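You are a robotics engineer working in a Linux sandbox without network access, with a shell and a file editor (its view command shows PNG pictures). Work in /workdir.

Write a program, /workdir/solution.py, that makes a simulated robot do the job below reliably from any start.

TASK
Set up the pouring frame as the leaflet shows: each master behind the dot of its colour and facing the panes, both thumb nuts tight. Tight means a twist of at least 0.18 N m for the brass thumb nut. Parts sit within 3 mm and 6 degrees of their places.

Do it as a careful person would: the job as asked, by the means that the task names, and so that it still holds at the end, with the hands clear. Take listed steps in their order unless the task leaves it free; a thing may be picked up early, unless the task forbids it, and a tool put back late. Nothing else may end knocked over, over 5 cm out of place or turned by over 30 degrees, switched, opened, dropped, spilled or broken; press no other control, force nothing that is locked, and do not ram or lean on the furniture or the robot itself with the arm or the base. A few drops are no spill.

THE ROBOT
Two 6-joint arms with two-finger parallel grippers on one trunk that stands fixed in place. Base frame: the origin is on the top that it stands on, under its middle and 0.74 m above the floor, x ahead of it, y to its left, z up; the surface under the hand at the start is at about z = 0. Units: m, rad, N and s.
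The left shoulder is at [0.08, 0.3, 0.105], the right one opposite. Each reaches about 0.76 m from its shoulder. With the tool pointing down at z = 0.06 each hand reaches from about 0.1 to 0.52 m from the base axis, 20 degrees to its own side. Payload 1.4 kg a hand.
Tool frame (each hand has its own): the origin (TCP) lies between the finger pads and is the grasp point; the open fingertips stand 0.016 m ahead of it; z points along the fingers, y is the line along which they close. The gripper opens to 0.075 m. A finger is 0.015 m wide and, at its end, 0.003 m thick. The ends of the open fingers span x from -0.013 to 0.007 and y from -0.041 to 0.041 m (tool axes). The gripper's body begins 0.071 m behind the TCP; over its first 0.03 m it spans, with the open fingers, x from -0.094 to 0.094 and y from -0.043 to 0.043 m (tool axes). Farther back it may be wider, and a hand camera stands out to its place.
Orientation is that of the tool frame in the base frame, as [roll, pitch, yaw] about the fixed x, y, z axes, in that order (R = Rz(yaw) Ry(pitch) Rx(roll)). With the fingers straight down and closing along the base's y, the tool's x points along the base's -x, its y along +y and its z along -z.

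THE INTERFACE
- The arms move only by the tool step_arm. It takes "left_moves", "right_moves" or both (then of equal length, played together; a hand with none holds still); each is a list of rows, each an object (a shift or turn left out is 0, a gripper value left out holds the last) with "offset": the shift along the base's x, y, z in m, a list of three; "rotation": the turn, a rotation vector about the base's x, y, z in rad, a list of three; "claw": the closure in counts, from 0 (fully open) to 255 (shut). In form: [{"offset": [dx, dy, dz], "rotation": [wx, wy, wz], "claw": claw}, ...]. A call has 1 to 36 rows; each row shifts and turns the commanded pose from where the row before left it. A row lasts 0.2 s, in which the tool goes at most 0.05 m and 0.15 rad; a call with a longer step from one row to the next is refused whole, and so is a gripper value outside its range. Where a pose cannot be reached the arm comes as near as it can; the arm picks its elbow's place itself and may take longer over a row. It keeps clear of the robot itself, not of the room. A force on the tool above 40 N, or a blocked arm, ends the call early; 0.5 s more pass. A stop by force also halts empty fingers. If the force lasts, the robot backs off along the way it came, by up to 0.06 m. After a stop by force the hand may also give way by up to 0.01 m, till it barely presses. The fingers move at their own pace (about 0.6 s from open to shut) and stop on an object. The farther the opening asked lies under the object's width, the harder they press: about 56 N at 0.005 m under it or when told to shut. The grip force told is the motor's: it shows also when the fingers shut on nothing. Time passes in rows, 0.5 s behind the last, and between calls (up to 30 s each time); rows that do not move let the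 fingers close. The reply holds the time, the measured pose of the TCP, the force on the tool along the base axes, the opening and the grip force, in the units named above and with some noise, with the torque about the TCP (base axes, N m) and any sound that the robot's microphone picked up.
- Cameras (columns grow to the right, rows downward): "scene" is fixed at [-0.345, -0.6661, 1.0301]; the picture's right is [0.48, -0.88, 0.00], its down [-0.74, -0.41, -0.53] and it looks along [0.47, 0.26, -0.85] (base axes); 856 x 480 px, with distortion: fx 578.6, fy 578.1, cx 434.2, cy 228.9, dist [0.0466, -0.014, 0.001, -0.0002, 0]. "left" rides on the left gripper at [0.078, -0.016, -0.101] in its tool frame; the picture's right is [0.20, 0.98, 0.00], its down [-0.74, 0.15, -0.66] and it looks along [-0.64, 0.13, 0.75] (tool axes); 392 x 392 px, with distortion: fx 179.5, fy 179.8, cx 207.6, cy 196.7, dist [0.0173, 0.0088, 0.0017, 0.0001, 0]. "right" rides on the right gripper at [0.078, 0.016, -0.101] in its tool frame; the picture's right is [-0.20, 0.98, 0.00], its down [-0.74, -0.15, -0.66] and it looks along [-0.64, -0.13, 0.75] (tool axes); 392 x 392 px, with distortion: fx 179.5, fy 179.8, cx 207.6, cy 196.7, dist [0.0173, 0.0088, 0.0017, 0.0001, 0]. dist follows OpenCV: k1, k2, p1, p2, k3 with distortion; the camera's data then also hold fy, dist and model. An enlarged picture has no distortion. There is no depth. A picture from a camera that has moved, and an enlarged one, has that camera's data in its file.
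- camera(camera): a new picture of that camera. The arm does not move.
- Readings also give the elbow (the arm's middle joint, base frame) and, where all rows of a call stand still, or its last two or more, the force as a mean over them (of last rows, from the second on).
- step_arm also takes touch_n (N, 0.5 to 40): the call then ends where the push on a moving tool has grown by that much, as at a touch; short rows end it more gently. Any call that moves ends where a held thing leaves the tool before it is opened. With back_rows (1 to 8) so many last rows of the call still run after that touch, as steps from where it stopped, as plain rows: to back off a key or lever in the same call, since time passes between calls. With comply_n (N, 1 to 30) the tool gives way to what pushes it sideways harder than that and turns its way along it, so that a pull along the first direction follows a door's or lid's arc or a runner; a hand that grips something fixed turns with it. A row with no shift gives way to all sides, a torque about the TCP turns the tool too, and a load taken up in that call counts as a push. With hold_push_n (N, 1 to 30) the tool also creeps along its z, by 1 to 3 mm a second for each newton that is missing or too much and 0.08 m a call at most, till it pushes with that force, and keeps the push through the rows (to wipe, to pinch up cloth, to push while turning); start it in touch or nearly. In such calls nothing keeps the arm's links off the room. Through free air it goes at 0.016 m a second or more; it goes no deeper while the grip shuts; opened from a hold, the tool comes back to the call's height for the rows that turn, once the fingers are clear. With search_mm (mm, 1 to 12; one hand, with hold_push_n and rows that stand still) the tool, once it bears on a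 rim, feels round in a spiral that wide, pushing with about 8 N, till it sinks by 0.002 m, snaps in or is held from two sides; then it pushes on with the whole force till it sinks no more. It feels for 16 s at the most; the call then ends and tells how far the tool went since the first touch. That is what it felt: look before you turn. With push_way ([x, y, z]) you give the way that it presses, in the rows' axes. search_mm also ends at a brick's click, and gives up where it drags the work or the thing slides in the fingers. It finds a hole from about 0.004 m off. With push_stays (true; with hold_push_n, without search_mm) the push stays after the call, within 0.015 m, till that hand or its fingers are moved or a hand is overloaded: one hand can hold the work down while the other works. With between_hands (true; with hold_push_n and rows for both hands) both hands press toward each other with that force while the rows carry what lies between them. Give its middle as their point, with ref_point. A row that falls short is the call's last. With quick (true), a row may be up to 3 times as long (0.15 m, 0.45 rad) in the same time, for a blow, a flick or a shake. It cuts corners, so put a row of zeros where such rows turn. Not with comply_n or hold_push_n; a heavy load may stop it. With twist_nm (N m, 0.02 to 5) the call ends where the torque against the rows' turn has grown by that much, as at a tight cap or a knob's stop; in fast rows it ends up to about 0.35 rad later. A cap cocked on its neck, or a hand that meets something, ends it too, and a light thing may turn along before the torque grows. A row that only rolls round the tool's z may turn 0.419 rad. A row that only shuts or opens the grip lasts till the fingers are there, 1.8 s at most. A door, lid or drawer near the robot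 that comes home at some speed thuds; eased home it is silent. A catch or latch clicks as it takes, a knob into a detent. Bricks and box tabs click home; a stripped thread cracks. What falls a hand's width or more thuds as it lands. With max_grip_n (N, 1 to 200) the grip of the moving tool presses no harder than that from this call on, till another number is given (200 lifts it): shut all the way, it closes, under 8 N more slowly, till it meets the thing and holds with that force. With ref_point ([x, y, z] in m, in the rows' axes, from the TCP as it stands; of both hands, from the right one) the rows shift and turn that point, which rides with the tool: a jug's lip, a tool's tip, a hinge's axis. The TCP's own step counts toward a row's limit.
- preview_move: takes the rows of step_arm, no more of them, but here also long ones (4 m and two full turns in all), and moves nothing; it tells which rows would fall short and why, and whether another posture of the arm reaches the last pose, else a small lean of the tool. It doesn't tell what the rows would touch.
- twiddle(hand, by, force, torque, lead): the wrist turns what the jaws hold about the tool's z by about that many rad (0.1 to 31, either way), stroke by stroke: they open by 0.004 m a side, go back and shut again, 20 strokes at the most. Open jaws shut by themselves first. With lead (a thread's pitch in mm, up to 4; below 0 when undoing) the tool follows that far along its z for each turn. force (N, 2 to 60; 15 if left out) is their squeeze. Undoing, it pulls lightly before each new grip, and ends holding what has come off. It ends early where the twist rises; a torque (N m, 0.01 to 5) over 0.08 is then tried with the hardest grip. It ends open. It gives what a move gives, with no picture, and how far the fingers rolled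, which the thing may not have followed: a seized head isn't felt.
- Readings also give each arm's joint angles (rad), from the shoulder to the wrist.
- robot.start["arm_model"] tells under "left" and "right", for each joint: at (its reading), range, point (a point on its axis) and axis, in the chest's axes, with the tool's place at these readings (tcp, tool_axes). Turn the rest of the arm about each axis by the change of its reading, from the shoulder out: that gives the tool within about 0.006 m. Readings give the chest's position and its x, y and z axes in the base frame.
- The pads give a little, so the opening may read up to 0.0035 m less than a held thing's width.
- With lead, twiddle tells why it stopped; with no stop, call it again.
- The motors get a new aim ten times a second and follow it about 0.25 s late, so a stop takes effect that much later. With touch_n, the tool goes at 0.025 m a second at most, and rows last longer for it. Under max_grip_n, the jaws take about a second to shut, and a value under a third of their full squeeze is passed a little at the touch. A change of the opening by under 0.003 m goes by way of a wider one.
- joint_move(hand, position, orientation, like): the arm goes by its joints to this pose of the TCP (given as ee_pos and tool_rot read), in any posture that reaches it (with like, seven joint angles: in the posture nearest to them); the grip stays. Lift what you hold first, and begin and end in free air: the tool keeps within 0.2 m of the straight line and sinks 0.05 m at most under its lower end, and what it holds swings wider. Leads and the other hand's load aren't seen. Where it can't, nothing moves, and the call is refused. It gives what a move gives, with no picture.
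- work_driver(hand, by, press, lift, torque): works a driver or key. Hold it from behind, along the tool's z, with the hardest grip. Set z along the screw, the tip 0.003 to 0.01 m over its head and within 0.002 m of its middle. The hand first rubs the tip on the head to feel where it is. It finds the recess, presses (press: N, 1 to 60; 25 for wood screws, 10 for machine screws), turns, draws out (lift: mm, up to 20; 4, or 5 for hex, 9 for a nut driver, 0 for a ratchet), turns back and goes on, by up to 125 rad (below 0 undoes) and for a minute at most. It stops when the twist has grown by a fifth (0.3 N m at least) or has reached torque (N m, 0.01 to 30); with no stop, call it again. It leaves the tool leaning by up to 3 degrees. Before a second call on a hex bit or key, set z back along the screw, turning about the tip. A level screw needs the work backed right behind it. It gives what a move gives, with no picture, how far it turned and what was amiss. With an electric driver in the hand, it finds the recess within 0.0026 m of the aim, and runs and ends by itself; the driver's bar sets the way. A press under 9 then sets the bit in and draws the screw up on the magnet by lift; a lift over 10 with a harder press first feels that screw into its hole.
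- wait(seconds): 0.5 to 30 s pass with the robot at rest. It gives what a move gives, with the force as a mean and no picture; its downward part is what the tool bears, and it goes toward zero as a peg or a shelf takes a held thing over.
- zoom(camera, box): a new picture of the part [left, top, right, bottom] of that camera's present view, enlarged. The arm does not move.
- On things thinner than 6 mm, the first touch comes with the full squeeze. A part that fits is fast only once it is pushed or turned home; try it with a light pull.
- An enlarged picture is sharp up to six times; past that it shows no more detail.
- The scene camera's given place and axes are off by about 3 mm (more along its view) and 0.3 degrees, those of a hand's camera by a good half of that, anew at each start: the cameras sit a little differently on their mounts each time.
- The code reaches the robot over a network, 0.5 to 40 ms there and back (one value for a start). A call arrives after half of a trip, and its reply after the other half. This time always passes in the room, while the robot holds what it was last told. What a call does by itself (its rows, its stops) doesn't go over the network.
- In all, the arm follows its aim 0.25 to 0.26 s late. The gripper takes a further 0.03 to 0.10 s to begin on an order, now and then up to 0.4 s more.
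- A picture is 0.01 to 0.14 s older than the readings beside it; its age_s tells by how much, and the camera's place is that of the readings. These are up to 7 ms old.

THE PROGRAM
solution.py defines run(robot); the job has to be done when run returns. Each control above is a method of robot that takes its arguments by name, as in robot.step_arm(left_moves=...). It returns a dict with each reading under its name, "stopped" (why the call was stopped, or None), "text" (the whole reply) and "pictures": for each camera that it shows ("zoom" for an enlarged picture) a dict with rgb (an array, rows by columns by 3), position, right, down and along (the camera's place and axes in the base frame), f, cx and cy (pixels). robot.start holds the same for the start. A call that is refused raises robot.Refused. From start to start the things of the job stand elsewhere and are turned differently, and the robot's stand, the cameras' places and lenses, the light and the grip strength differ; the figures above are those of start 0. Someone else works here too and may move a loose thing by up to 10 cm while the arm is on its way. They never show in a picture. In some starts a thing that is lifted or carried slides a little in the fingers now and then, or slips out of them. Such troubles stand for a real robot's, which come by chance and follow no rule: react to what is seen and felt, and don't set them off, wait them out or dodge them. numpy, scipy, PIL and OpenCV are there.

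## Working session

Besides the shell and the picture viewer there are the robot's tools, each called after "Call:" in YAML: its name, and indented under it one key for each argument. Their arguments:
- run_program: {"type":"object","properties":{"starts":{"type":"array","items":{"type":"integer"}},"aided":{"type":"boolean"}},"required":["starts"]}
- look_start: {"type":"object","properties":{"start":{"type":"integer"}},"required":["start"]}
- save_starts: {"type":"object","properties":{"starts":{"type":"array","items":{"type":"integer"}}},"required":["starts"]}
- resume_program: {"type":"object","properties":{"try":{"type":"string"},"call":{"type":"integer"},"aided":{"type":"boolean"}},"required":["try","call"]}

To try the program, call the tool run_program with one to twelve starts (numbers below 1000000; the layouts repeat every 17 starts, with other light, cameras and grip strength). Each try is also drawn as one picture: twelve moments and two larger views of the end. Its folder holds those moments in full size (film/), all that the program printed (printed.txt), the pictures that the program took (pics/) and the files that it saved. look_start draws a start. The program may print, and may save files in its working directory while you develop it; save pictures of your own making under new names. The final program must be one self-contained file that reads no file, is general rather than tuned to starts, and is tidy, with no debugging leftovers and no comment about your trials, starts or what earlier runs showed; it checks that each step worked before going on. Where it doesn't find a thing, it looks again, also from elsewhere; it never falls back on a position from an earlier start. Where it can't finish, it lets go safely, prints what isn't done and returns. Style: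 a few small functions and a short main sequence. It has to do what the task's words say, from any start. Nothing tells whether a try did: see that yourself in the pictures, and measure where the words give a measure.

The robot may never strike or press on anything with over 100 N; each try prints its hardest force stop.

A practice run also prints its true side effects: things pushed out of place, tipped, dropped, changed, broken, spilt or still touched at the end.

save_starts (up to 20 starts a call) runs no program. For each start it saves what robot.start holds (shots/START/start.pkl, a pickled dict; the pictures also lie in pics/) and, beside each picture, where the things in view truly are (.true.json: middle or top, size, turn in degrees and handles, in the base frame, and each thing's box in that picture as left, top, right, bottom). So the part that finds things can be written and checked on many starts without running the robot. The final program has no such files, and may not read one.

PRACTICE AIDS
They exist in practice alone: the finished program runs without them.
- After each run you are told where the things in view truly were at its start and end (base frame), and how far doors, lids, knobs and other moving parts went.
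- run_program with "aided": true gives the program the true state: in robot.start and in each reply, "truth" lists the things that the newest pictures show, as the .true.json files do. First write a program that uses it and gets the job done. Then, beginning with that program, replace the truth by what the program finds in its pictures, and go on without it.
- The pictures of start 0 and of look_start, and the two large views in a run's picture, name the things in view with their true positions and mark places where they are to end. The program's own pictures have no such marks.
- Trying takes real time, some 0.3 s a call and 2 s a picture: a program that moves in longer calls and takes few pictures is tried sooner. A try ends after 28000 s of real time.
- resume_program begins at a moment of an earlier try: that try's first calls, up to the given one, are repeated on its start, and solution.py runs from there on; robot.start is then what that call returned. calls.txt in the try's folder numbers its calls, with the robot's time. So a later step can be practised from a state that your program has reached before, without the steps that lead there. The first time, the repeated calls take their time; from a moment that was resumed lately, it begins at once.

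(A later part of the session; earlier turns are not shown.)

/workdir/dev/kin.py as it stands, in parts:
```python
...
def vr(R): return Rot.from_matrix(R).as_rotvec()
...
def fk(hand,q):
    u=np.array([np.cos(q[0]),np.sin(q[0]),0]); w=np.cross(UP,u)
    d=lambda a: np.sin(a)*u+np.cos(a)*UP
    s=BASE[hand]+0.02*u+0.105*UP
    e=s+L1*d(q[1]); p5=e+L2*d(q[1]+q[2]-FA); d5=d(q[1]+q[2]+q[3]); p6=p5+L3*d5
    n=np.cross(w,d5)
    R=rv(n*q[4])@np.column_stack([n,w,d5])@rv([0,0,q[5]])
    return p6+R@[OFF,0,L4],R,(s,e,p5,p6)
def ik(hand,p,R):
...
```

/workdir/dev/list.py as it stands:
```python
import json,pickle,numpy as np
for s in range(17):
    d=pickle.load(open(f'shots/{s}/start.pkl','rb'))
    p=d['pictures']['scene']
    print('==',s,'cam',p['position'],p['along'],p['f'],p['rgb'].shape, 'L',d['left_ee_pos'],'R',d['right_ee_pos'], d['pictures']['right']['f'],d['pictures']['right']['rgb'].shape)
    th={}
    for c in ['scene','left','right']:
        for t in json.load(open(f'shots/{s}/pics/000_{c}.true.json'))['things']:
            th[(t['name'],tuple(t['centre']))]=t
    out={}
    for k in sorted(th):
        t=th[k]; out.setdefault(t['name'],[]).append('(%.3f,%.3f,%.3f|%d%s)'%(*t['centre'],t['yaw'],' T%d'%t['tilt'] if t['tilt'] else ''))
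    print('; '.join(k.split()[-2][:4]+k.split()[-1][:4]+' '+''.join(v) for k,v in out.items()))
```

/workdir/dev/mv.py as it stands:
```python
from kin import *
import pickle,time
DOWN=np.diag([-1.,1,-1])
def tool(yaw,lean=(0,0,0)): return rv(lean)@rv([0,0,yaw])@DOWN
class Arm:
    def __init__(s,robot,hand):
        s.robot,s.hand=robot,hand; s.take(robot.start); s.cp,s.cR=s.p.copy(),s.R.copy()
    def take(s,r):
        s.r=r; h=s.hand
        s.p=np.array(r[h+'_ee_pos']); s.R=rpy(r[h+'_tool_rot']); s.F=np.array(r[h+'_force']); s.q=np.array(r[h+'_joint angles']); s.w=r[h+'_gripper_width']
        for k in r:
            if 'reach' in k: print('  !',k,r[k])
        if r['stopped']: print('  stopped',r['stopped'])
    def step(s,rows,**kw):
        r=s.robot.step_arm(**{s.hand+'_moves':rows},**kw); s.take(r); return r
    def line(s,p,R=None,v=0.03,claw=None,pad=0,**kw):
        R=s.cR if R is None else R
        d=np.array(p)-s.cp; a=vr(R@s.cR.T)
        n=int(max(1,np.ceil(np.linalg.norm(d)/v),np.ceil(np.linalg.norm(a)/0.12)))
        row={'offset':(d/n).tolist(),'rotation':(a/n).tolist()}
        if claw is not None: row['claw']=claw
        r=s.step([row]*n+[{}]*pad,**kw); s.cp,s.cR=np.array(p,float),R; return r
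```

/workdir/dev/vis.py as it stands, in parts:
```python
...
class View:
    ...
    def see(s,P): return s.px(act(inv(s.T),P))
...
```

View /workdir/start0/pics/000_scene.png

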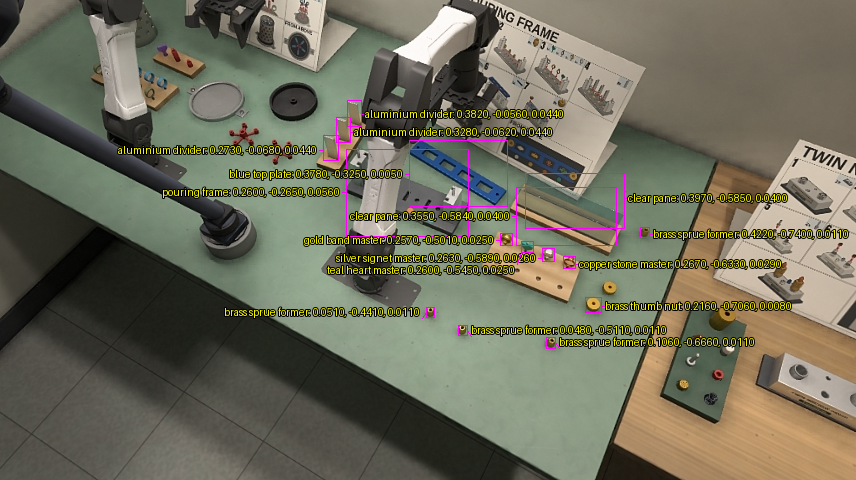

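```bash
cd /workdir; python3 dev/list.py | cut -c1-420; cat dev/err2.py; cat dev/mont.py; cat dev/g3.py
```

```text
== 0 cam [-0.345  -0.6661  1.0301] [ 0.4666  0.2581 -0.846 ] 578.6 (480, 856, 3) L [0.3943, 0.2964, 0.1106] R [0.3971, -0.2972, 0.1189] 179.5 (392, 392, 3)
alumdivi (0.273,-0.068,0.044|6)(0.328,-0.062,0.044|6)(0.382,-0.056,0.044|6); topplat (0.378,-0.325,0.005|-98); spruform (0.048,-0.511,0.011|-15)(0.051,-0.441,0.011|-60)(0.106,-0.666,0.011|41)(0.422,-0.740,0.011|-14); thumnut (0.216,-0.706,0.008|-89); cleapane (0.355,-0.584,0.040|-90)(0.397,-0.585,0.040|-90); stonmast (0.267,-0.633,0.029|-86); bandmast (0.257,-0.501,0.025|-86); pourfram (0.260,-0.265,0.056|-87); signm
== 1 cam [-0.1582  0.4267  0.8038] [ 0.4369 -0.5029 -0.7458] 573.8 (480, 856, 3) L [0.3968, 0.2966, 0.1096] R [0.3977, -0.2966, 0.1175] 179.5 (392, 392, 3)
alumdivi (0.295,0.306,0.044|-5)(0.349,0.301,0.044|-5)(0.404,0.296,0.044|-5); topplat (0.416,0.037,0.005|-93); spruform (0.123,-0.191,0.011|-151)(0.352,-0.430,0.011|116)(0.418,0.068,0.010|-24 T47)(0.491,-0.131,0.011|92); thumnut (0.278,-0.398,0.008|-67); cleapane (0.385,-0.224,0.040|-88)(0.427,-0.223,0.040|-88); stonmast (0.311,-0.245,0.029|-95); bandmast (0.323,-0.114,0.025|-95); pourfram (0.319,0.085,0.056|-94); sig
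== 2 cam [-0.2445 -0.6994  0.983 ] [ 0.4145  0.6185 -0.6676] 666.1 (480, 856, 3) L [0.3969, 0.2967, 0.1099] R [0.3973, -0.2964, 0.1183] 179.5 (392, 392, 3)
alumdivi (0.300,0.391,0.044|4)(0.355,0.395,0.044|4)(0.410,0.399,0.044|4); topplat (0.460,0.182,0.005|-90); spruform (0.078,-0.093,0.011|-65)(0.109,0.024,0.011|-154)(0.259,0.034,0.011|39)(0.314,0.030,0.011|122); thumnut (0.200,-0.166,0.008|-74)(0.386,-0.250,0.008|-51); cleapane (0.404,-0.101,0.040|-72)(0.444,-0.088,0.040|-72); diviboar (0.355,0.395,0.008|-86); bandmast (0.316,-0.029,0.025|-90); pourfram (0.339,0.187,0
== 3 cam [-0.029   0.5038  0.8461] [ 0.3444 -0.5096 -0.7884] 532.9 (480, 856, 3) L [0.3979, 0.2961, 0.1253] R [0.3994, -0.2974, 0.126] 179.5 (392, 392, 3)
alumdivi (0.254,0.296,0.044|-18)(0.306,0.279,0.044|-18)(0.358,0.262,0.044|-18); topplat (0.432,0.038,0.005|-88); spruform (0.119,-0.136,0.011|-43)(0.323,-0.410,0.011|168)(0.408,-0.428,0.011|30)(0.531,-0.251,0.011|89); thumnut (0.238,-0.367,0.008|64); cleapane (0.397,-0.213,0.040|-87)(0.439,-0.210,0.040|-87); stonmast (0.317,-0.276,0.029|-90); bandmast (0.317,-0.144,0.025|-90); pourfram (0.331,0.064,0.056|-95); signma
== 4 cam [-0.2227 -0.491   0.7813] [ 0.461   0.5887 -0.6641] 574.0 (480, 856, 3) L [0.3959, 0.2964, 0.1126] R [0.3954, -0.2969, 0.1212] 179.5 (392, 392, 3)
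alumdivi (0.341,0.390,0.044|-11)(0.395,0.380,0.044|-11)(0.449,0.369,0.044|-11); topplat (0.468,0.189,0.005|-89); spruform (0.130,-0.090,0.011|-171)(0.165,0.092,0.011|-11)(0.240,0.110,0.011|-81)(0.519,-0.187,0.011|146); thumnut (0.131,-0.157,0.008|-117); cleapane (0.388,-0.100,0.040|-94)(0.430,-0.104,0.040|-94); stonmast (0.319,-0.145,0.029|-85); bandmast (0.308,-0.014,0.025|-85); pourfram (0.346,0.177,0.056|-95); sig
== 5 cam [0.0497 0.509  0.9439] [ 0.2066 -0.5228 -0.827 ] 617.3 (480, 856, 3) L [0.3956, 0.2963, 0.1104] R [0.3972, -0.2965, 0.1183] 179.5 (392, 392, 3)
alumdivi (0.305,0.234,0.044|-2)(0.360,0.232,0.044|-2); topplat (0.470,0.238,0.005|84); spruform (0.174,0.054,0.011|-148)(0.334,-0.313,0.011|119)(0.445,0.014,0.011|-34)(0.489,-0.321,0.011|100); thumnut (0.155,-0.213,0.008|144)(0.323,-0.390,0.008|-90); cleapane (0.454,-0.179,0.040|-86)(0.496,-0.177,0.040|-86); stonmast (0.295,-0.263,0.029|-97); bandmast (0.311,-0.132,0.025|-97); pourfram (0.290,0.046,0.056|-88); signma
== 6 cam [0.0591 0.0571 1.0297] [ 0.2118 -0.0412 -0.9764] 588.9 (480, 856, 3) L [0.3979, 0.297, 0.1039] R [0.3964, -0.2969, 0.1195] 179.5 (392, 392, 3)
alumdivi (0.279,0.283,0.044|5)(0.334,0.288,0.044|5)(0.388,0.293,0.044|5); topplat (0.447,0.070,0.005|-90); spruform (0.120,-0.137,0.011|-31)(0.140,-0.232,0.011|-148)(0.207,-0.063,0.011|-109)(0.395,0.052,0.011|115); thumnut (0.269,-0.330,0.008|-117); cleapane (0.428,-0.221,0.040|-85)(0.469,-0.218,0.040|-85); stonmast (0.335,-0.268,0.029|-88); bandmast (0.329,-0.136,0.025|-88); pourfram (0.312,0.089,0.056|-87); signmas
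== 7 cam [-0.169   0.6553  1.1465] [ 0.3655 -0.4788 -0.7983] 666.1 (480, 856, 3) L [0.3926, 0.2971, 0.111] R [0.3972, -0.2967, 0.1181] 179.5 (392, 392, 3)
alumdivi (0.250,0.308,0.044|-6)(0.304,0.303,0.044|-6)(0.359,0.297,0.044|-6); topplat (0.427,0.064,0.005|-84); spruform (0.254,0.110,0.011|16)(0.320,-0.383,0.011|94)(0.494,0.001,0.011|-124)(0.540,-0.267,0.011|72); thumnut (0.278,-0.323,0.008|-16); cleapane (0.394,-0.189,0.040|-98)(0.436,-0.196,0.040|-98); stonmast (0.213,-0.241,0.029|-97); bandmast (0.229,-0.110,0.025|-97); pourfram (0.322,0.076,0.056|-90); signmast (
== 8 cam [-0.1949 -0.4938  0.6844] [ 0.5018  0.6176 -0.6055] 553.9 (480, 856, 3) L [0.3985, 0.2964, 0.1086] R [0.3978, -0.2966, 0.1171] 179.5 (392, 392, 3)
alumdivi (0.260,0.393,0.044|8)(0.314,0.401,0.044|8)(0.369,0.408,0.044|8); topplat (0.447,0.170,0.005|-90); spruform (0.122,-0.054,0.011|-81)(0.242,0.134,0.011|8)(0.244,0.038,0.011|54)(0.398,0.066,0.011|82); thumnut (0.282,-0.282,0.008|-106); cleapane (0.398,-0.135,0.040|-94)(0.440,-0.138,0.040|-94); stonmast (0.331,-0.163,0.029|-90); bandmast (0.331,-0.031,0.025|-90); pourfram (0.322,0.177,0.056|-92); signmast (0.331
== 9 cam [-0.0673  0.5116  0.8382] [ 0.3441 -0.5862 -0.7335] 666.1 (480, 856, 3) L [0.396, 0.2967, 0.1118] R [0.3947, -0.2965, 0.1205] 179.5 (392, 392, 3)
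alumdivi (0.149,0.131,0.044|-32)(0.195,0.102,0.044|-32)(0.242,0.073,0.044|-32); topplat (0.470,0.038,0.005|-95); spruform (0.211,-0.070,0.011|-159)(0.271,-0.129,0.011|-107)(0.383,-0.523,0.011|-169)(0.454,-0.124,0.011|8); thumnut (0.196,-0.462,0.008|-117); cleapane (0.391,-0.322,0.040|-80)(0.432,-0.315,0.040|-80); stonmast (0.256,-0.380,0.029|-77); bandmast (0.228,-0.251,0.025|-77); pourfram (0.354,-0.017,0.056|-87); 
== 10 cam [0.0194 0.0848 1.1057] [ 0.2497  0.0334 -0.9677] 657.7 (480, 856, 3) L [0.3986, 0.2961, 0.1123] R [0.3968, -0.2963, 0.1187] 179.5 (392, 392, 3)
alumdivi (0.203,0.408,0.044|-15)(0.256,0.394,0.044|-15)(0.309,0.379,0.044|-15); topplat (0.477,0.271,0.005|82); spruform (0.240,-0.230,0.011|-56)(0.463,0.089,0.011|168)(0.508,-0.160,0.011|-169)(0.552,-0.251,0.011|-162); thumnut (0.138,-0.225,0.008|-57); cleapane (0.382,-0.088,0.040|-86)(0.424,-0.085,0.040|-86); stonmast (0.206,-0.120,0.029|-71); bandmast (0.163,0.005,0.025|-71); pourfram (0.360,0.189,0.056|-90); sign
== 11 cam [ 0.0887 -0.0331  1.0751] [ 0.1753  0.1885 -0.9663] 660.7 (480, 856, 3) L [0.3971, 0.297, 0.1099] R [0.397, -0.2967, 0.1181] 179.5 (392, 392, 3)
alumdivi (0.287,0.388,0.044|7)(0.342,0.395,0.044|7); topplat (0.455,0.197,0.005|-93); spruform (0.189,-0.026,0.011|-39)(0.254,0.218,0.011|93)(0.264,0.137,0.011|-39)(0.492,-0.081,0.011|-37); thumnut (0.268,-0.215,0.008|146)(0.331,-0.257,0.008|57); cleapane (0.397,-0.107,0.040|-92)(0.439,-0.109,0.040|-92); stonmast (0.314,-0.134,0.029|-86); bandmast (0.303,-0.002,0.025|-86); pourfram (0.346,0.172,0.056|-85); signmast (
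== 12 cam [-0.1306  0.4033  0.875 ] [ 0.4312 -0.3658 -0.8248] 500.2 (480, 856, 3) L [0.3968, 0.2968, 0.111] R [0.3971, -0.2972, 0.1192] 179.5 (392, 392, 3)
alumdivi (0.165,0.235,0.044|-32)(0.212,0.206,0.044|-32)(0.258,0.177,0.044|-32); topplat (0.447,0.120,0.005|-90); spruform (0.203,-0.073,0.011|42)(0.262,0.109,0.011|18)(0.284,0.006,0.011|105)(0.499,0.138,0.011|51); thumnut (0.139,-0.192,0.008|-87); cleapane (0.402,-0.191,0.040|-101)(0.443,-0.199,0.040|-101); stonmast (0.316,-0.211,0.029|-90); bandmast (0.316,-0.079,0.025|-90); pourfram (0.360,0.134,0.056|-89); signmas
== 13 cam [-0.1773  0.4151  0.8338] [ 0.3953 -0.6796 -0.618 ] 666.1 (480, 856, 3) L [0.3973, 0.2964, 0.1098] R [0.3978, -0.2971, 0.1175] 179.5 (392, 392, 3)
alumdivi (0.272,-0.051,0.044|2)(0.327,-0.049,0.044|2)(0.382,-0.046,0.044|2); topplat (0.450,-0.232,0.005|-87); spruform (0.183,-0.348,0.011|-62)(0.192,-0.151,0.011|-21)(0.230,-0.723,0.011|-153)(0.265,-0.670,0.011|-136); thumnut (0.184,-0.652,0.008|-60); cleapane (0.409,-0.540,0.040|-93)(0.451,-0.542,0.040|-93); stonmast (0.207,-0.573,0.029|-100); bandmast (0.230,-0.443,0.025|-100); pourfram (0.302,-0.229,0.056|-100);
== 14 cam [-0.299  -0.5007  0.806 ] [ 0.5627  0.4751 -0.6766] 558.2 (480, 856, 3) L [0.3962, 0.2964, 0.1102] R [0.3972, -0.2971, 0.118] 179.5 (392, 392, 3)
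alumdivi (0.197,0.398,0.044|-21)(0.249,0.378,0.044|-21)(0.300,0.359,0.044|-21); topplat (0.473,0.205,0.005|-91); spruform (0.061,-0.164,0.011|-115)(0.448,-0.297,0.011|174)(0.497,0.013,0.011|-115)(0.507,-0.139,0.011|-141); cleapane (0.385,-0.091,0.040|-95)(0.427,-0.095,0.040|-95); stonmast (0.298,-0.140,0.029|-93); bandmast (0.305,-0.009,0.025|-93); glannut (0.338,-0.469,0.042|-90); pourfram (0.330,0.171,0.056|-92); s
== 15 cam [0.0473 0.5566 0.8508] [ 0.1599 -0.6214 -0.767 ] 666.1 (480, 856, 3) L [0.3972, 0.2967, 0.11] R [0.3973, -0.2968, 0.1187] 179.5 (392, 392, 3)
alumdivi (0.354,0.171,0.044|7)(0.409,0.178,0.044|7)(0.463,0.185,0.044|7); topplat (0.163,-0.005,0.005|69); spruform (0.122,-0.196,0.011|-25)(0.194,-0.220,0.011|87)(0.455,-0.127,0.011|121)(0.472,-0.075,0.011|-34); thumnut (0.160,-0.411,0.008|-57); cleapane (0.400,-0.325,0.040|-94)(0.442,-0.328,0.040|-94); stonmast (0.316,-0.342,0.029|-92); bandmast (0.320,-0.210,0.025|-92); pourfram (0.357,-0.026,0.056|-87); signmast 
== 16 cam [-0.1294 -0.3801  0.9185] [ 0.3662  0.4915 -0.7901] 649.1 (480, 856, 3) L [0.3978, 0.2967, 0.1062] R [0.3953, -0.2969, 0.1221] 179.5 (392, 392, 3)
alumdivi (0.204,0.409,0.044|-9)(0.258,0.400,0.044|-9)(0.313,0.391,0.044|-9); topplat (0.417,0.154,0.005|-94); spruform (0.218,0.275,0.011|160)(0.294,-0.141,0.011|-108)(0.347,-0.208,0.011|-111); thumnut (0.211,-0.179,0.008|171)(0.344,-0.125,0.008|-58); cleapane (0.433,-0.108,0.040|-79)(0.475,-0.099,0.040|-79); stonmast (0.182,-0.061,0.029|-96); bandmast (0.196,0.070,0.025|-96); pourfram (0.307,0.158,0.056|-97); signma
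import sys; sys.path.insert(0,'/workdir/dev')
from fit import *
import pickle
from scipy.optimize import least_squares
np.set_printoptions(precision=2,suppress=True,linewidth=170)
def axes(h,q):
    p,R,(s,e,p5,p6)=fk(h,q); w=np.array([-np.sin(q[0]),np.cos(q[0]),0]); n=np.cross(w,unit(p6-p5))
    return p,R,[(BASE[h],UP),(s,w),(e,w),(p5,w),(p6,n),(p6,R[:,2])]
def torques(h,q):
    p,R,ax=axes(h,q); s,e,p5,p6=[a[0] for a in ax[1:5]]
    ms=[(1,1.3,(s+e)/2),(2,1.0,(e+p5)/2),(3,.45,(p5+p6)/2),(4,.35,p6),(5,.7,p6+R@[0.005,0,.07])]
    return np.array([sum(m*9.81*np.cross(c-o,-UP)@a for l,m,c in ms if l>=i) for i,(o,a) in enumerate(ax)])
for run in ('007_start6','007_start7'):
  out=pickle.load(open(f'/workdir/dev/{run}.pkl','rb'))
  for h in ('left','right'):
    D=[o for o in out if o['h']==h and o['q']>0.77]
    for o in D:
        o['qq']=ik(h,o['Tr'][:3,3],o['Tr'][:3,:3]); o['tau']=torques(h,o['qq']); o['M']=inv(o['Tr'])@o['Tc']
        o['L']=np.linalg.cholesky(np.linalg.inv(np.linalg.inv(o['H'])*1+np.diag([.002**2]*3+[.0005**2]*3)))
    M=D[0]['M']
    def errs(x):
        E=[]
        for o in D:
            p,R,_=fk(h,o['qq']+x[:6]+np.r_[0,x[6:11]]*o['tau']); T=pose(rv(x[17:20]),x[20:23])@pose(R,p)@pose(rv(x[11:14]),x[14:17])
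            To=o['Tt']@inv(o['M']); E.append(np.r_[vr(To[:3,:3]@T[:3,:3].T),To[:3,3]-T[:3,3]])
        return np.array(E)
    for name,sig in (('off',[.05]*6+[1e-6]*5+[.003]*3+[.002]*3+[1e-4,1e-4,.01,.001,.001,1e-4]),('off+flex',[.05]*6+[.02]*5+[.003]*3+[.002]*3+[1e-4,1e-4,.01,.001,.001,1e-4]),('all',[.05]*6+[.02]*5+[.05]*3+[.01]*3+[.05]*3+[.01]*3)):
        sig=np.array(sig)
        r=least_squares(lambda y:np.r_[(errs(y*sig)/np.r_[[.003]*3,[.001]*3]).ravel(),y],np.zeros(23),loss='soft_l1'); x=r.x*sig; E=errs(x)
        print(run,h,len(D),name,'rms deg',np.degrees(E[:,:3].std(0)),'mm',E[:,3:].std(0)*1e3)
        if name!='off':print('    off',np.degrees(x[:6]),'flex',np.degrees(x[6:11]),'tool',np.degrees(x[11:14]),x[14:17]*1e3,'base',np.degrees(x[17:20]),x[20:]*1e3)
import sys,cv2,numpy as np,glob
def mont(ims,cols,out='/workdir/dev/v/a.jpg',scale=1):
    ims=[cv2.resize(i,None,fx=scale,fy=scale,interpolation=cv2.INTER_AREA if scale<1 else cv2.INTER_CUBIC) if scale!=1 else i for i in ims]
    h=max(i.shape[0] for i in ims);w=max(i.shape[1] for i in ims)
    ims=[cv2.copyMakeBorder(i,0,h-i.shape[0],0,w-i.shape[1],0) for i in ims]
    while len(ims)%cols: ims.append(ims[0]*0)
    cv2.imwrite(out,np.vstack([np.hstack(ims[i:i+cols]) for i in range(0,len(ims),cols)]),[1,92])
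if __name__=='__main__':
    d,cols,scale=sys.argv[1],int(sys.argv[2]),float(sys.argv[3])
    d=glob.glob(f'/workdir/runs/{d}*')[0]
    ims=[]
    for n in sys.argv[4:]:
        f=sorted(glob.glob(f'{d}/pics/{int(n):03d}_*.png'))[0]; im=cv2.imread(f); cv2.putText(im,n,(3,14),0,.5,(0,0,255),1); ims.append(im)
    mont(ims,cols,scale=scale)
import sys; sys.path.insert(0,'/workdir/dev')
exec(open('/workdir/dev/a_geom.py').read()+open('/workdir/dev/b_vision.py').read())
import pickle
from mont import mont
from scipy.optimize import least_squares
np.set_printoptions(precision=2,suppress=True,linewidth=170)
MS={}
for h in ('left','right'):
    X=[]
    for run in ('007_start6','007_start7'):
        for e in pickle.load(open(f'/workdir/runs/{run}/log.pkl','rb'))[1:]:
            if e[0]==h:
                r=e[2]; M=inv(pose(Rotation.from_euler('xyz',r[h+'_tool_rot']).as_matrix(),r[h+'_ee_pos']))@View(e[1]['pictures']['zoom']).T
                X.append(np.r_[turn_vector(M[:3,:3]),M[:3,3]])
    X=np.array(X); print(h,X.mean(0).round(5).tolist(),X.std(0)*1e3); MS[h]=pose(turn(X.mean(0)[:3]),X.mean(0)[3:])
V=[]
for s in range(17):
    d=pickle.load(open(f'/workdir/shots/{s}/start.pkl','rb'))
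    for h in ('left','right'):
        c=d['pictures'][h]; c['rgb']=cv2.undistort(c['rgb'],np.array([[c['f'],0,c['cx']],[0,c['fy'],c['cy']],[0,0,1]]),c['dist'],None,np.array([[c['f'],0,c['cx']],[0,c['f'],c['cy']],[0,0,1]])); V.append((View(c),inv(MS[h]),np.zeros(6)))
g0=np.array([4.5,15.5,2.8, -4.5,15.5, 4.5,-2,6.5, 5,-30,19.5, -38,-23,0.])
def segs(g):
    x0,z0,t0,x1,z1,x2,z2,t2,x3,z3,t3,x4,z4,y4=g; S=[]
    for s in (1,-1):
        p=lambda x,t,z:np.array([x,s*(37.5+t),z])*MM
        S+=[(p(x0,t0,z0),p(x2,t2,z2),8),(p(x2,t2,z2),p(x3,t3,z3),14),(p(x1,0,z1),p(x4,y4,z4),14),(p(x0,0,z0),p(x1,0,z1),3),(p(x0,0,z0),p(x0,t0,z0),1)]
    P=np.vstack([a+((np.arange(n)+.5)/n)[:,None]*(b-a) for a,b,n in S]); T=np.vstack([np.tile(b-a,(n,1)) for a,b,n in S]); return P,T
g=g0.copy(); X=np.zeros((len(V),6))
sg=np.r_[[.003]*3,[.0015]*3]
for reach in (4,4,3,2,2,2):
    P,T=segs(g); obs=[]
    for (v,C,_),x in zip(V,X):
        C=nudge(C,x); uv=v.pixels(act(C,P)); d=v.pixels(act(C,P+1e-3*T))-uv; n=d[:,::-1]*[1,-1]/np.linalg.norm(d,axis=1)[:,None]
        a,st=v.nearest_edges(uv,n,reach); obs.append((uv+a[:,None]*n,n,st>0.02))
    def res(y):
        P=segs(y[:14])[0]; Y=y[14:].reshape(-1,6)
        return np.concatenate([((v.pixels(act(nudge(C,x*sg),P))-m)*n).sum(1)*w/.4 for (v,C,_),x,(m,n,w) in zip(V,Y,obs)]+[y[14:],(y[:14]-g0)/2])
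    r=least_squares(res,np.r_[g,(X/sg).ravel()],loss='soft_l1',max_nfev=5); g=r.x[:14]; X=r.x[14:].reshape(-1,6)*sg
print(g,np.median(abs(r.fun))*.4); print(X.std(0)*1e3,X.mean(0)*1e3)
ims=[]
for (v,C,_),x in list(zip(V,X))[12:14]:
    im=cv2.resize((255*(v.rgb[130:260,90:330,::-1]/255)**.6).astype(np.uint8),None,fx=4,fy=4,interpolation=cv2.INTER_CUBIC)
    for u in v.pixels(act(nudge(C,x),segs(g)[0])): cv2.circle(im,tuple(((u-[90,130]+.5)*4-.5).round().astype(int)),1,(0,0,255),-1)
    ims.append(im)
mont(ims,1)
```

```bash
cd /workdir; cat dev/vis.py dev/geo.py; ls shots/0 shots/0/pics; cat shots/0/pics/000_scene.true.json | head -c 2500
```

```text
from kin import *
import cv2
from scipy.spatial import ConvexHull
from scipy.ndimage import map_coordinates
def pose(R=np.eye(3),p=(0,0,0)):
    T=np.eye(4); T[:3,:3]=R; T[:3,3]=p; return T
def inv(T): return pose(T[:3,:3].T,-T[:3,:3].T@T[:3,3])
def act(T,P): return np.asarray(P)@T[:3,:3].T+T[:3,3]
def ortho(M):
    u,_,v=np.linalg.svd(M); return u@v
class View:
    def __init__(s,c):
        s.rgb=c['rgb']; s.f,s.c=c['f'],np.array([c['cx'],c['cy']])
        s.T=pose(ortho(np.column_stack([c['right'],c['down'],c['along']])),c['position'])
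        s.img=cv2.GaussianBlur(np.sqrt(s.rgb.astype(np.float32)/255+0.02),(0,0),0.8)
    def px(s,Pc): return s.c+s.f*Pc[...,:2]/np.maximum(Pc[...,2:],1e-3)
    def see(s,P): return s.px(act(inv(s.T),P))
    def ray(s,uv):
        uv=np.asarray(uv,float); d=np.concatenate([(uv-s.c)/s.f,np.ones(uv.shape[:-1]+(1,))],-1); return d@s.T[:3,:3].T
    def hit(s,uv,z):
        d=s.ray(uv); return s.T[:3,3]+d*((z-s.T[2,3])/d[...,2:])
    def at(s,uv):
        uv=np.asarray(uv,np.float32); return cv2.remap(s.img,uv[...,0],uv[...,1],cv2.INTER_LINEAR,borderMode=cv2.BORDER_REPLICATE)
    def inside(s,uv,m=3): return (uv>m).all(-1)&(uv<np.array(s.rgb.shape[1::-1])-1-m).all(-1)
def search(v,uv,n,r):
    t=np.arange(-r-1,r+1.01,0.5); tan=n[:,::-1]*[1,-1]
    prof=sum(v.at(uv[:,None]+t[None,:,None]*n[:,None]+k*tan[:,None]) for k in (-1,0,1))/3
    g=np.linalg.norm(prof[:,2:]-prof[:,:-2],axis=2); t=t[1:-1]
    pk=(g[:,1:-1]>=g[:,2:])&(g[:,1:-1]>g[:,:-2])
    sc=np.where(pk,np.sqrt(g[:,1:-1])*np.exp(-0.5*(t[1:-1]/(0.6*r))**2),0)
    k=sc.argmax(1)+1; i=np.arange(len(k)); a,b,c=g[i,k-1],g[i,k],g[i,k+1]
    return t[k]+0.25*(a-c)/np.minimum(a-2*b+c,-1e-9),np.where(sc.max(1)>0,b,0)
def boxplanes(lo,hi): return np.vstack([np.c_[np.eye(3),-np.array(hi)],np.c_[-np.eye(3),np.array(lo)]])
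def hidden(P,eye,planes,grow=-1e-4):
    a=P@planes[:,:3].T+planes[:,3]-grow; b=planes[:,:3]@eye+planes[:,3]-grow
    t=a/np.where(np.abs(a-b)<1e-12,1e-12,a-b)
    return (np.where((a>0),np.where(b>0,2,t),0).max(1)<np.where((b>0)&(a<=0),t,1).min(1))
import sys; sys.path.insert(0,'/workdir/dev')
from vis import *
from mont import mont
import pickle
from scipy.optimize import least_squares
np.set_printoptions(precision=2,suppress=True,linewidth=150)
log=pickle.load(open('/workdir/runs/005_start6/log.pkl','rb'))
par=dict(zb=16,hx=42,hy=128,dx=31,dr=7,hr=5.5,sx=13.4,sy=4.4,zp=86,px=22,p0=97,p1=119,gx=15,gw=4,gd=105,st=109,sr=2.3,zs=112,pitch=50)
def model(p):
    P=[];T=[];G=[]
    def seg(a,b,n,g):
        a,b=np.array(a,float),np.array(b,float); t=np.linspace(0.12,0.88,n)[:,None]; P.append(a+t*(b-a)); T.append(np.tile(unit(b-a),(n,1))); G.extend([g]*n)
    def circ(c,r,n,g):
        a=np.arange(n)*2*np.pi/n; P.append(np.array(c)+r*np.c_[np.cos(a),np.sin(a),0*a]); T.append(np.c_[-np.sin(a),np.cos(a),0*a]); G.extend([g]*n)
    def loop(pts,z,n,g):
        for a,b in zip(pts,pts[1:]+pts[:1]): seg((*a,z),(*b,z),n,g)
    zb=p['zb']
    for k in (-1.5,-.5,.5,1.5): circ((-p['dx'],k*p['pitch'],zb),p['dr'],24,'dot'); circ((0,k*p['pitch'],zb),p['hr'],16,'hole')
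    for k in (-1,0,1): y=k*p['pitch']; loop([(-p['sx'],y-p['sy']),(p['sx'],y-p['sy']),(p['sx'],y+p['sy']),(-p['sx'],y+p['sy'])],zb,5,'slot')
    for z in (0,zb): loop([(-p['hx'],-p['hy']),(p['hx'],-p['hy']),(p['hx'],p['hy']),(-p['hx'],p['hy'])],z,20,'base%d'%(z>0))
    for s in (1,-1):
        x,a,b,g0,g1,gd=p['px'],s*p['p0'],s*p['p1'],p['gx']-p['gw'],p['gx']+p['gw'],s*p['gd']
        loop([(-x,b),(-x,a),(-g1,a),(-g1,gd),(-g0,gd),(-g0,a),(g0,a),(g0,gd),(g1,gd),(g1,a),(x,a),(x,b)],p['zp'],5,'top')
        loop([(-x,b),(-x,a),(x,a),(x,b)],zb,5,'foot')
        for c in [(-x,b),(-x,a),(x,a),(x,b)]: seg((*c,zb),(*c,p['zp']),10,'vert')
        circ((0,s*p['st'],p['zs']),p['sr'],12,'stud')
    sol=[boxplanes([-p['hx']/1e3,-p['hy']/1e3,0],[p['hx']/1e3,p['hy']/1e3,zb/1e3])]+[boxplanes(np.array([-p['px'],min(s*p['p0'],s*p['p1']),zb])/1e3,np.array([p['px'],max(s*p['p0'],s*p['p1']),p['zp']])/1e3) for s in (1,-1)]
    return np.vstack(P)/1e3,np.vstack(T),np.array(G),sol
F=pose(rv([0,0,np.radians(3)]),[.312,.089,0])
groups=[[0],[6,7,8],[10,11,12],[14,15,16],[18,19,20]]
views=[[View(log[i]['pictures']['zoom']) for i in g] for g in groups]
def dots(v):
    h=cv2.cvtColor(v.rgb,cv2.COLOR_RGB2HSV); out={}
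    for k,m in {1.5:(h[...,1]<30)&(h[...,2]>150),.5:(abs(h[...,0]-21.)<5)&(h[...,1]>100)&(h[...,2]>130),-.5:(abs(h[...,0]-8.)<5)&(h[...,1]>100)&(h[...,2]>130),-1.5:(abs(h[...,0]-88.)<5)&(h[...,1]>110)&(h[...,2]>100)}.items():
        n,l,st,c=cv2.connectedComponentsWithStats(m.astype(np.uint8))
        pr=v.see(act(F,[-.031,k*.05,.016]))
        for i in range(1,n):
            if 300<st[i,4]<3000 and st[i,4]>.6*st[i,2]*st[i,3] and np.linalg.norm(c[i]-pr)<70 and v.inside(c[i],25): out[k]=c[i]
    return out
def upd(C,x): return C@pose(rv(x[:3]),x[3:])
cams=[]
for vs in views:
    C=inv(vs[0].T)@F; ob=[(v,k,c) for v in vs for k,c in dots(v).items()]
    r=least_squares(lambda x:np.r_[np.concatenate([v.px(act(pose(rv(x[:3]),x[3:])@C,[-.031,k*.05,.016]))-c for v,k,c in ob]),x[:3]*20,x[3:]*300],np.zeros(6))
    cams.append(pose(rv(r.x[:3]),r.x[3:])@C)
for it,rad in enumerate([10,6,4,3,3,2.5,2.5,2,2]):
    P,T,G,sol=model(par); obs=[]
    for j,vs in enumerate(views):
        C=cams[j]; eye=inv(C)[:3,3]; vis=~np.any([hidden(P,eye,s) for s in sol],0)
        for v in vs:
            uv=v.px(act(C,P)); t=v.px(act(C,P+1e-4*T))-uv; t/=np.linalg.norm(t,axis=1)[:,None]; n=t[:,::-1]*[1,-1]
            i=np.where(vis&v.inside(uv,8))[0]; d,g=search(v,uv[i],n[i],rad); ok=g>0.012; i=i[ok]
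            obs.append((j,v,i,uv[i]+d[ok,None]*n[i],n[i]))
    keys=[k for k in par if k not in('pitch',) and it>0]
    def res(x):
        p=dict(par); p.update({k:par[k]+x[30+i] for i,k in enumerate(keys)}); P=model(p)[0]
        return np.concatenate([((v.px(act(upd(cams[j],x[6*j:6*j+6]*1e-3),P[i]))-m)*n).sum(1) for j,v,i,m,n in obs]+[x[30:]*0.3])
    r=least_squares(res,np.zeros(30+len(keys)),loss='cauchy',f_scale=rad/5,max_nfev=8)
    par.update({k:par[k]+r.x[30+i] for i,k in enumerate(keys)}); cams=[upd(C,r.x[6*j:6*j+6]*1e-3) for j,C in enumerate(cams)]
print({k:round(float(v),2) for k,v in par.items()},np.median(np.abs(r.fun)))
ims=[]
P,T,G,sol=model(par)
for j,vs in enumerate(views):
    Tt=F@inv(cams[j]); print(j,(Tt[:3,3]-vs[0].T[:3,3])*1e3,np.degrees(vr(Tt[:3,:3]@vs[0].T[:3,:3].T)))
    vis=~np.any([hidden(P,inv(cams[j])[:3,3],s) for s in sol],0)
    for v in vs:
        im=cv2.resize(v.rgb[:,:,::-1],None,fx=2,fy=2)
        for u in v.px(act(cams[j],P[vis])): cv2.circle(im,tuple((u*2+.5).round().astype(int)),1,(0,0,255),-1)
        ims.append(im)
mont([ims[6],ims[9]],2)
shots/0:
pics
start.pkl

shots/0/pics:
000_left.json
000_left.png
000_left.true.json
000_right.json
000_right.png
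000_right.true.json
000_scene.json
000_scene.png
000_scene.true.json
{"time_s": 0.0, "things": [{"name": "pouring frame", "centre": [0.26, -0.265, 0.056], "size": [0.256, 0.084, 0.112], "yaw": -87.0, "tilt": 0, "foot_top_z": [0.0, 0.112], "box": [346, 149, 468, 236]}, {"name": "brass sprue former", "centre": [0.051, -0.441, 0.011], "size": [0.016, 0.016, 0.022], "yaw": -60.0, "tilt": 0, "foot_top_z": [0.0, 0.022], "box": [426, 307, 434, 317]}, {"name": "silver signet master", "centre": [0.263, -0.589, 0.026], "size": [0.023, 0.011, 0.041], "yaw": -86.0, "tilt": 0, "foot_top_z": [0.005, 0.046], "box": [542, 248, 554, 261]}, {"name": "brass sprue former", "centre": [0.106, -0.666, 0.011], "size": [0.016, 0.016, 0.022], "yaw": 41.0, "tilt": 0, "foot_top_z": [0.0, 0.022], "box": [546, 337, 555, 348]}, {"name": "gold band master", "centre": [0.257, -0.501, 0.025], "size": [0.023, 0.009, 0.04], "yaw": -86.0, "tilt": 0, "foot_top_z": [0.005, 0.045], "box": [500, 233, 512, 245]}, {"name": "brass sprue former", "centre": [0.422, -0.74, 0.011], "size": [0.016, 0.016, 0.022], "yaw": -14.0, "tilt": 0, "foot_top_z": [0.0, 0.022], "box": [640, 227, 649, 237]}, {"name": "copper stone master", "centre": [0.267, -0.633, 0.029], "size": [0.023, 0.01, 0.047], "yaw": -86.0, "tilt": 0, "foot_top_z": [0.005, 0.052], "box": [563, 256, 575, 268]}, {"name": "brass sprue former", "centre": [0.048, -0.511, 0.011], "size": [0.016, 0.016, 0.022], "yaw": -15.0, "tilt": 0, "foot_top_z": [0.0, 0.022], "box": [458, 325, 467, 335]}, {"name": "teal heart master", "centre": [0.26, -0.545, 0.025], "size": [0.026, 0.006, 0.039], "yaw": -86.0, "tilt": 0, "foot_top_z": [0.005, 0.044], "box": [521, 241, 533, 252]}, {"name": "aluminium divider", "centre": [0.273, -0.068, 0.044], "size": [0.006, 0.024, 0.08], "yaw":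 6.0, "tilt": 0, "foot_top_z": [0.004, 0.084], "box": [323, 135, 338, 160]}, {"name": "aluminium divider", "centre": [0.328, -0.062, 0.044], "size": [0.006, 0.024, 0.08], "yaw": 6.0, "tilt": 0, "foot_top_z": [0.004, 0.084], "box": [336, 117, 350, 142]}, {"name": "aluminium divider", "centre": [0.382, -0.056, 0.044], "size": [0.006, 0.024, 0.08], "yaw": 6.0, "tilt": 0, "foot_top_z": [0.004, 0.084], "box": [347, 100, 361, 126]}, {"name": "clear pane", "centre": [0.355, -0.584, 0.04], "size": [0.206, 0.004, 0.07], "yaw": -90.0, "tilt": 0, "foot_top_z": [0.005, 0.075], "box": [516, 187, 616, 245]}, {"name": "clear pane", "centre": [0.397, -0.585, 0.04], "size": [0.206, 0.004, 0.07], "yaw": -90.0, "tilt": 0, "foot_top_z": [0.005, 0.075], "box": [525, 173, 624,
```

```bash
cd /workdir; cat > solution.py <<'E'
import sys; sys.path.insert(0,'/workdir/dev')
from mv import *
from vis import View,act,inv
def jgo(a,q):
    q0=ik(a.hand,a.p,a.R); n=int(np.abs(q-q0).max()/0.1)+2; rows=[]; p,R,_=fk(a.hand,q0)
    for t in np.arange(1,n+1)/n:
        p2,R2,_=fk(a.hand,q0+t*(q-q0)); rows.append({'offset':(p2-p).tolist(),'rotation':vr(R2@R.T).tolist()}); p,R=p2,R2
    a.step(rows)
def run(robot):
    L,R=Arm(robot,'left'),Arm(robot,'right'); log=[]
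    for a,s in ((L,1),(R,-1)):
        jgo(a,np.array([0,-.3,1.7,1.2,0,0])); jgo(a,np.array([s*1.9,-.3,1.9,1.2,0,0])); print(a.p,a.q)
    r=robot.camera(camera='scene'); v=View(r['pictures']['scene']); log.append(('wide',r)); T=r['truth']
    print(type(T)); T=T['things'] if isinstance(T,dict) else T
    for t in T:
        print(t)
        u=v.see(np.array(t['centre'])); d=np.linalg.norm(np.array(t['centre'])-v.T[:3,3]); w=max(72,max(t['size'])*v.f/d*.62); h=w*.56 if w<73 else w*.8
        box=[max(0,u[0]-w),max(0,u[1]-h),min(856,u[0]+w),min(480,u[1]+h)]
        try: log.append((t,robot.zoom(camera='scene',box=[int(b) for b in box])))
        except robot.Refused as e: print(e)
    pickle.dump(log,open('log.pkl','wb'))
E
```

```text
(no output)
```

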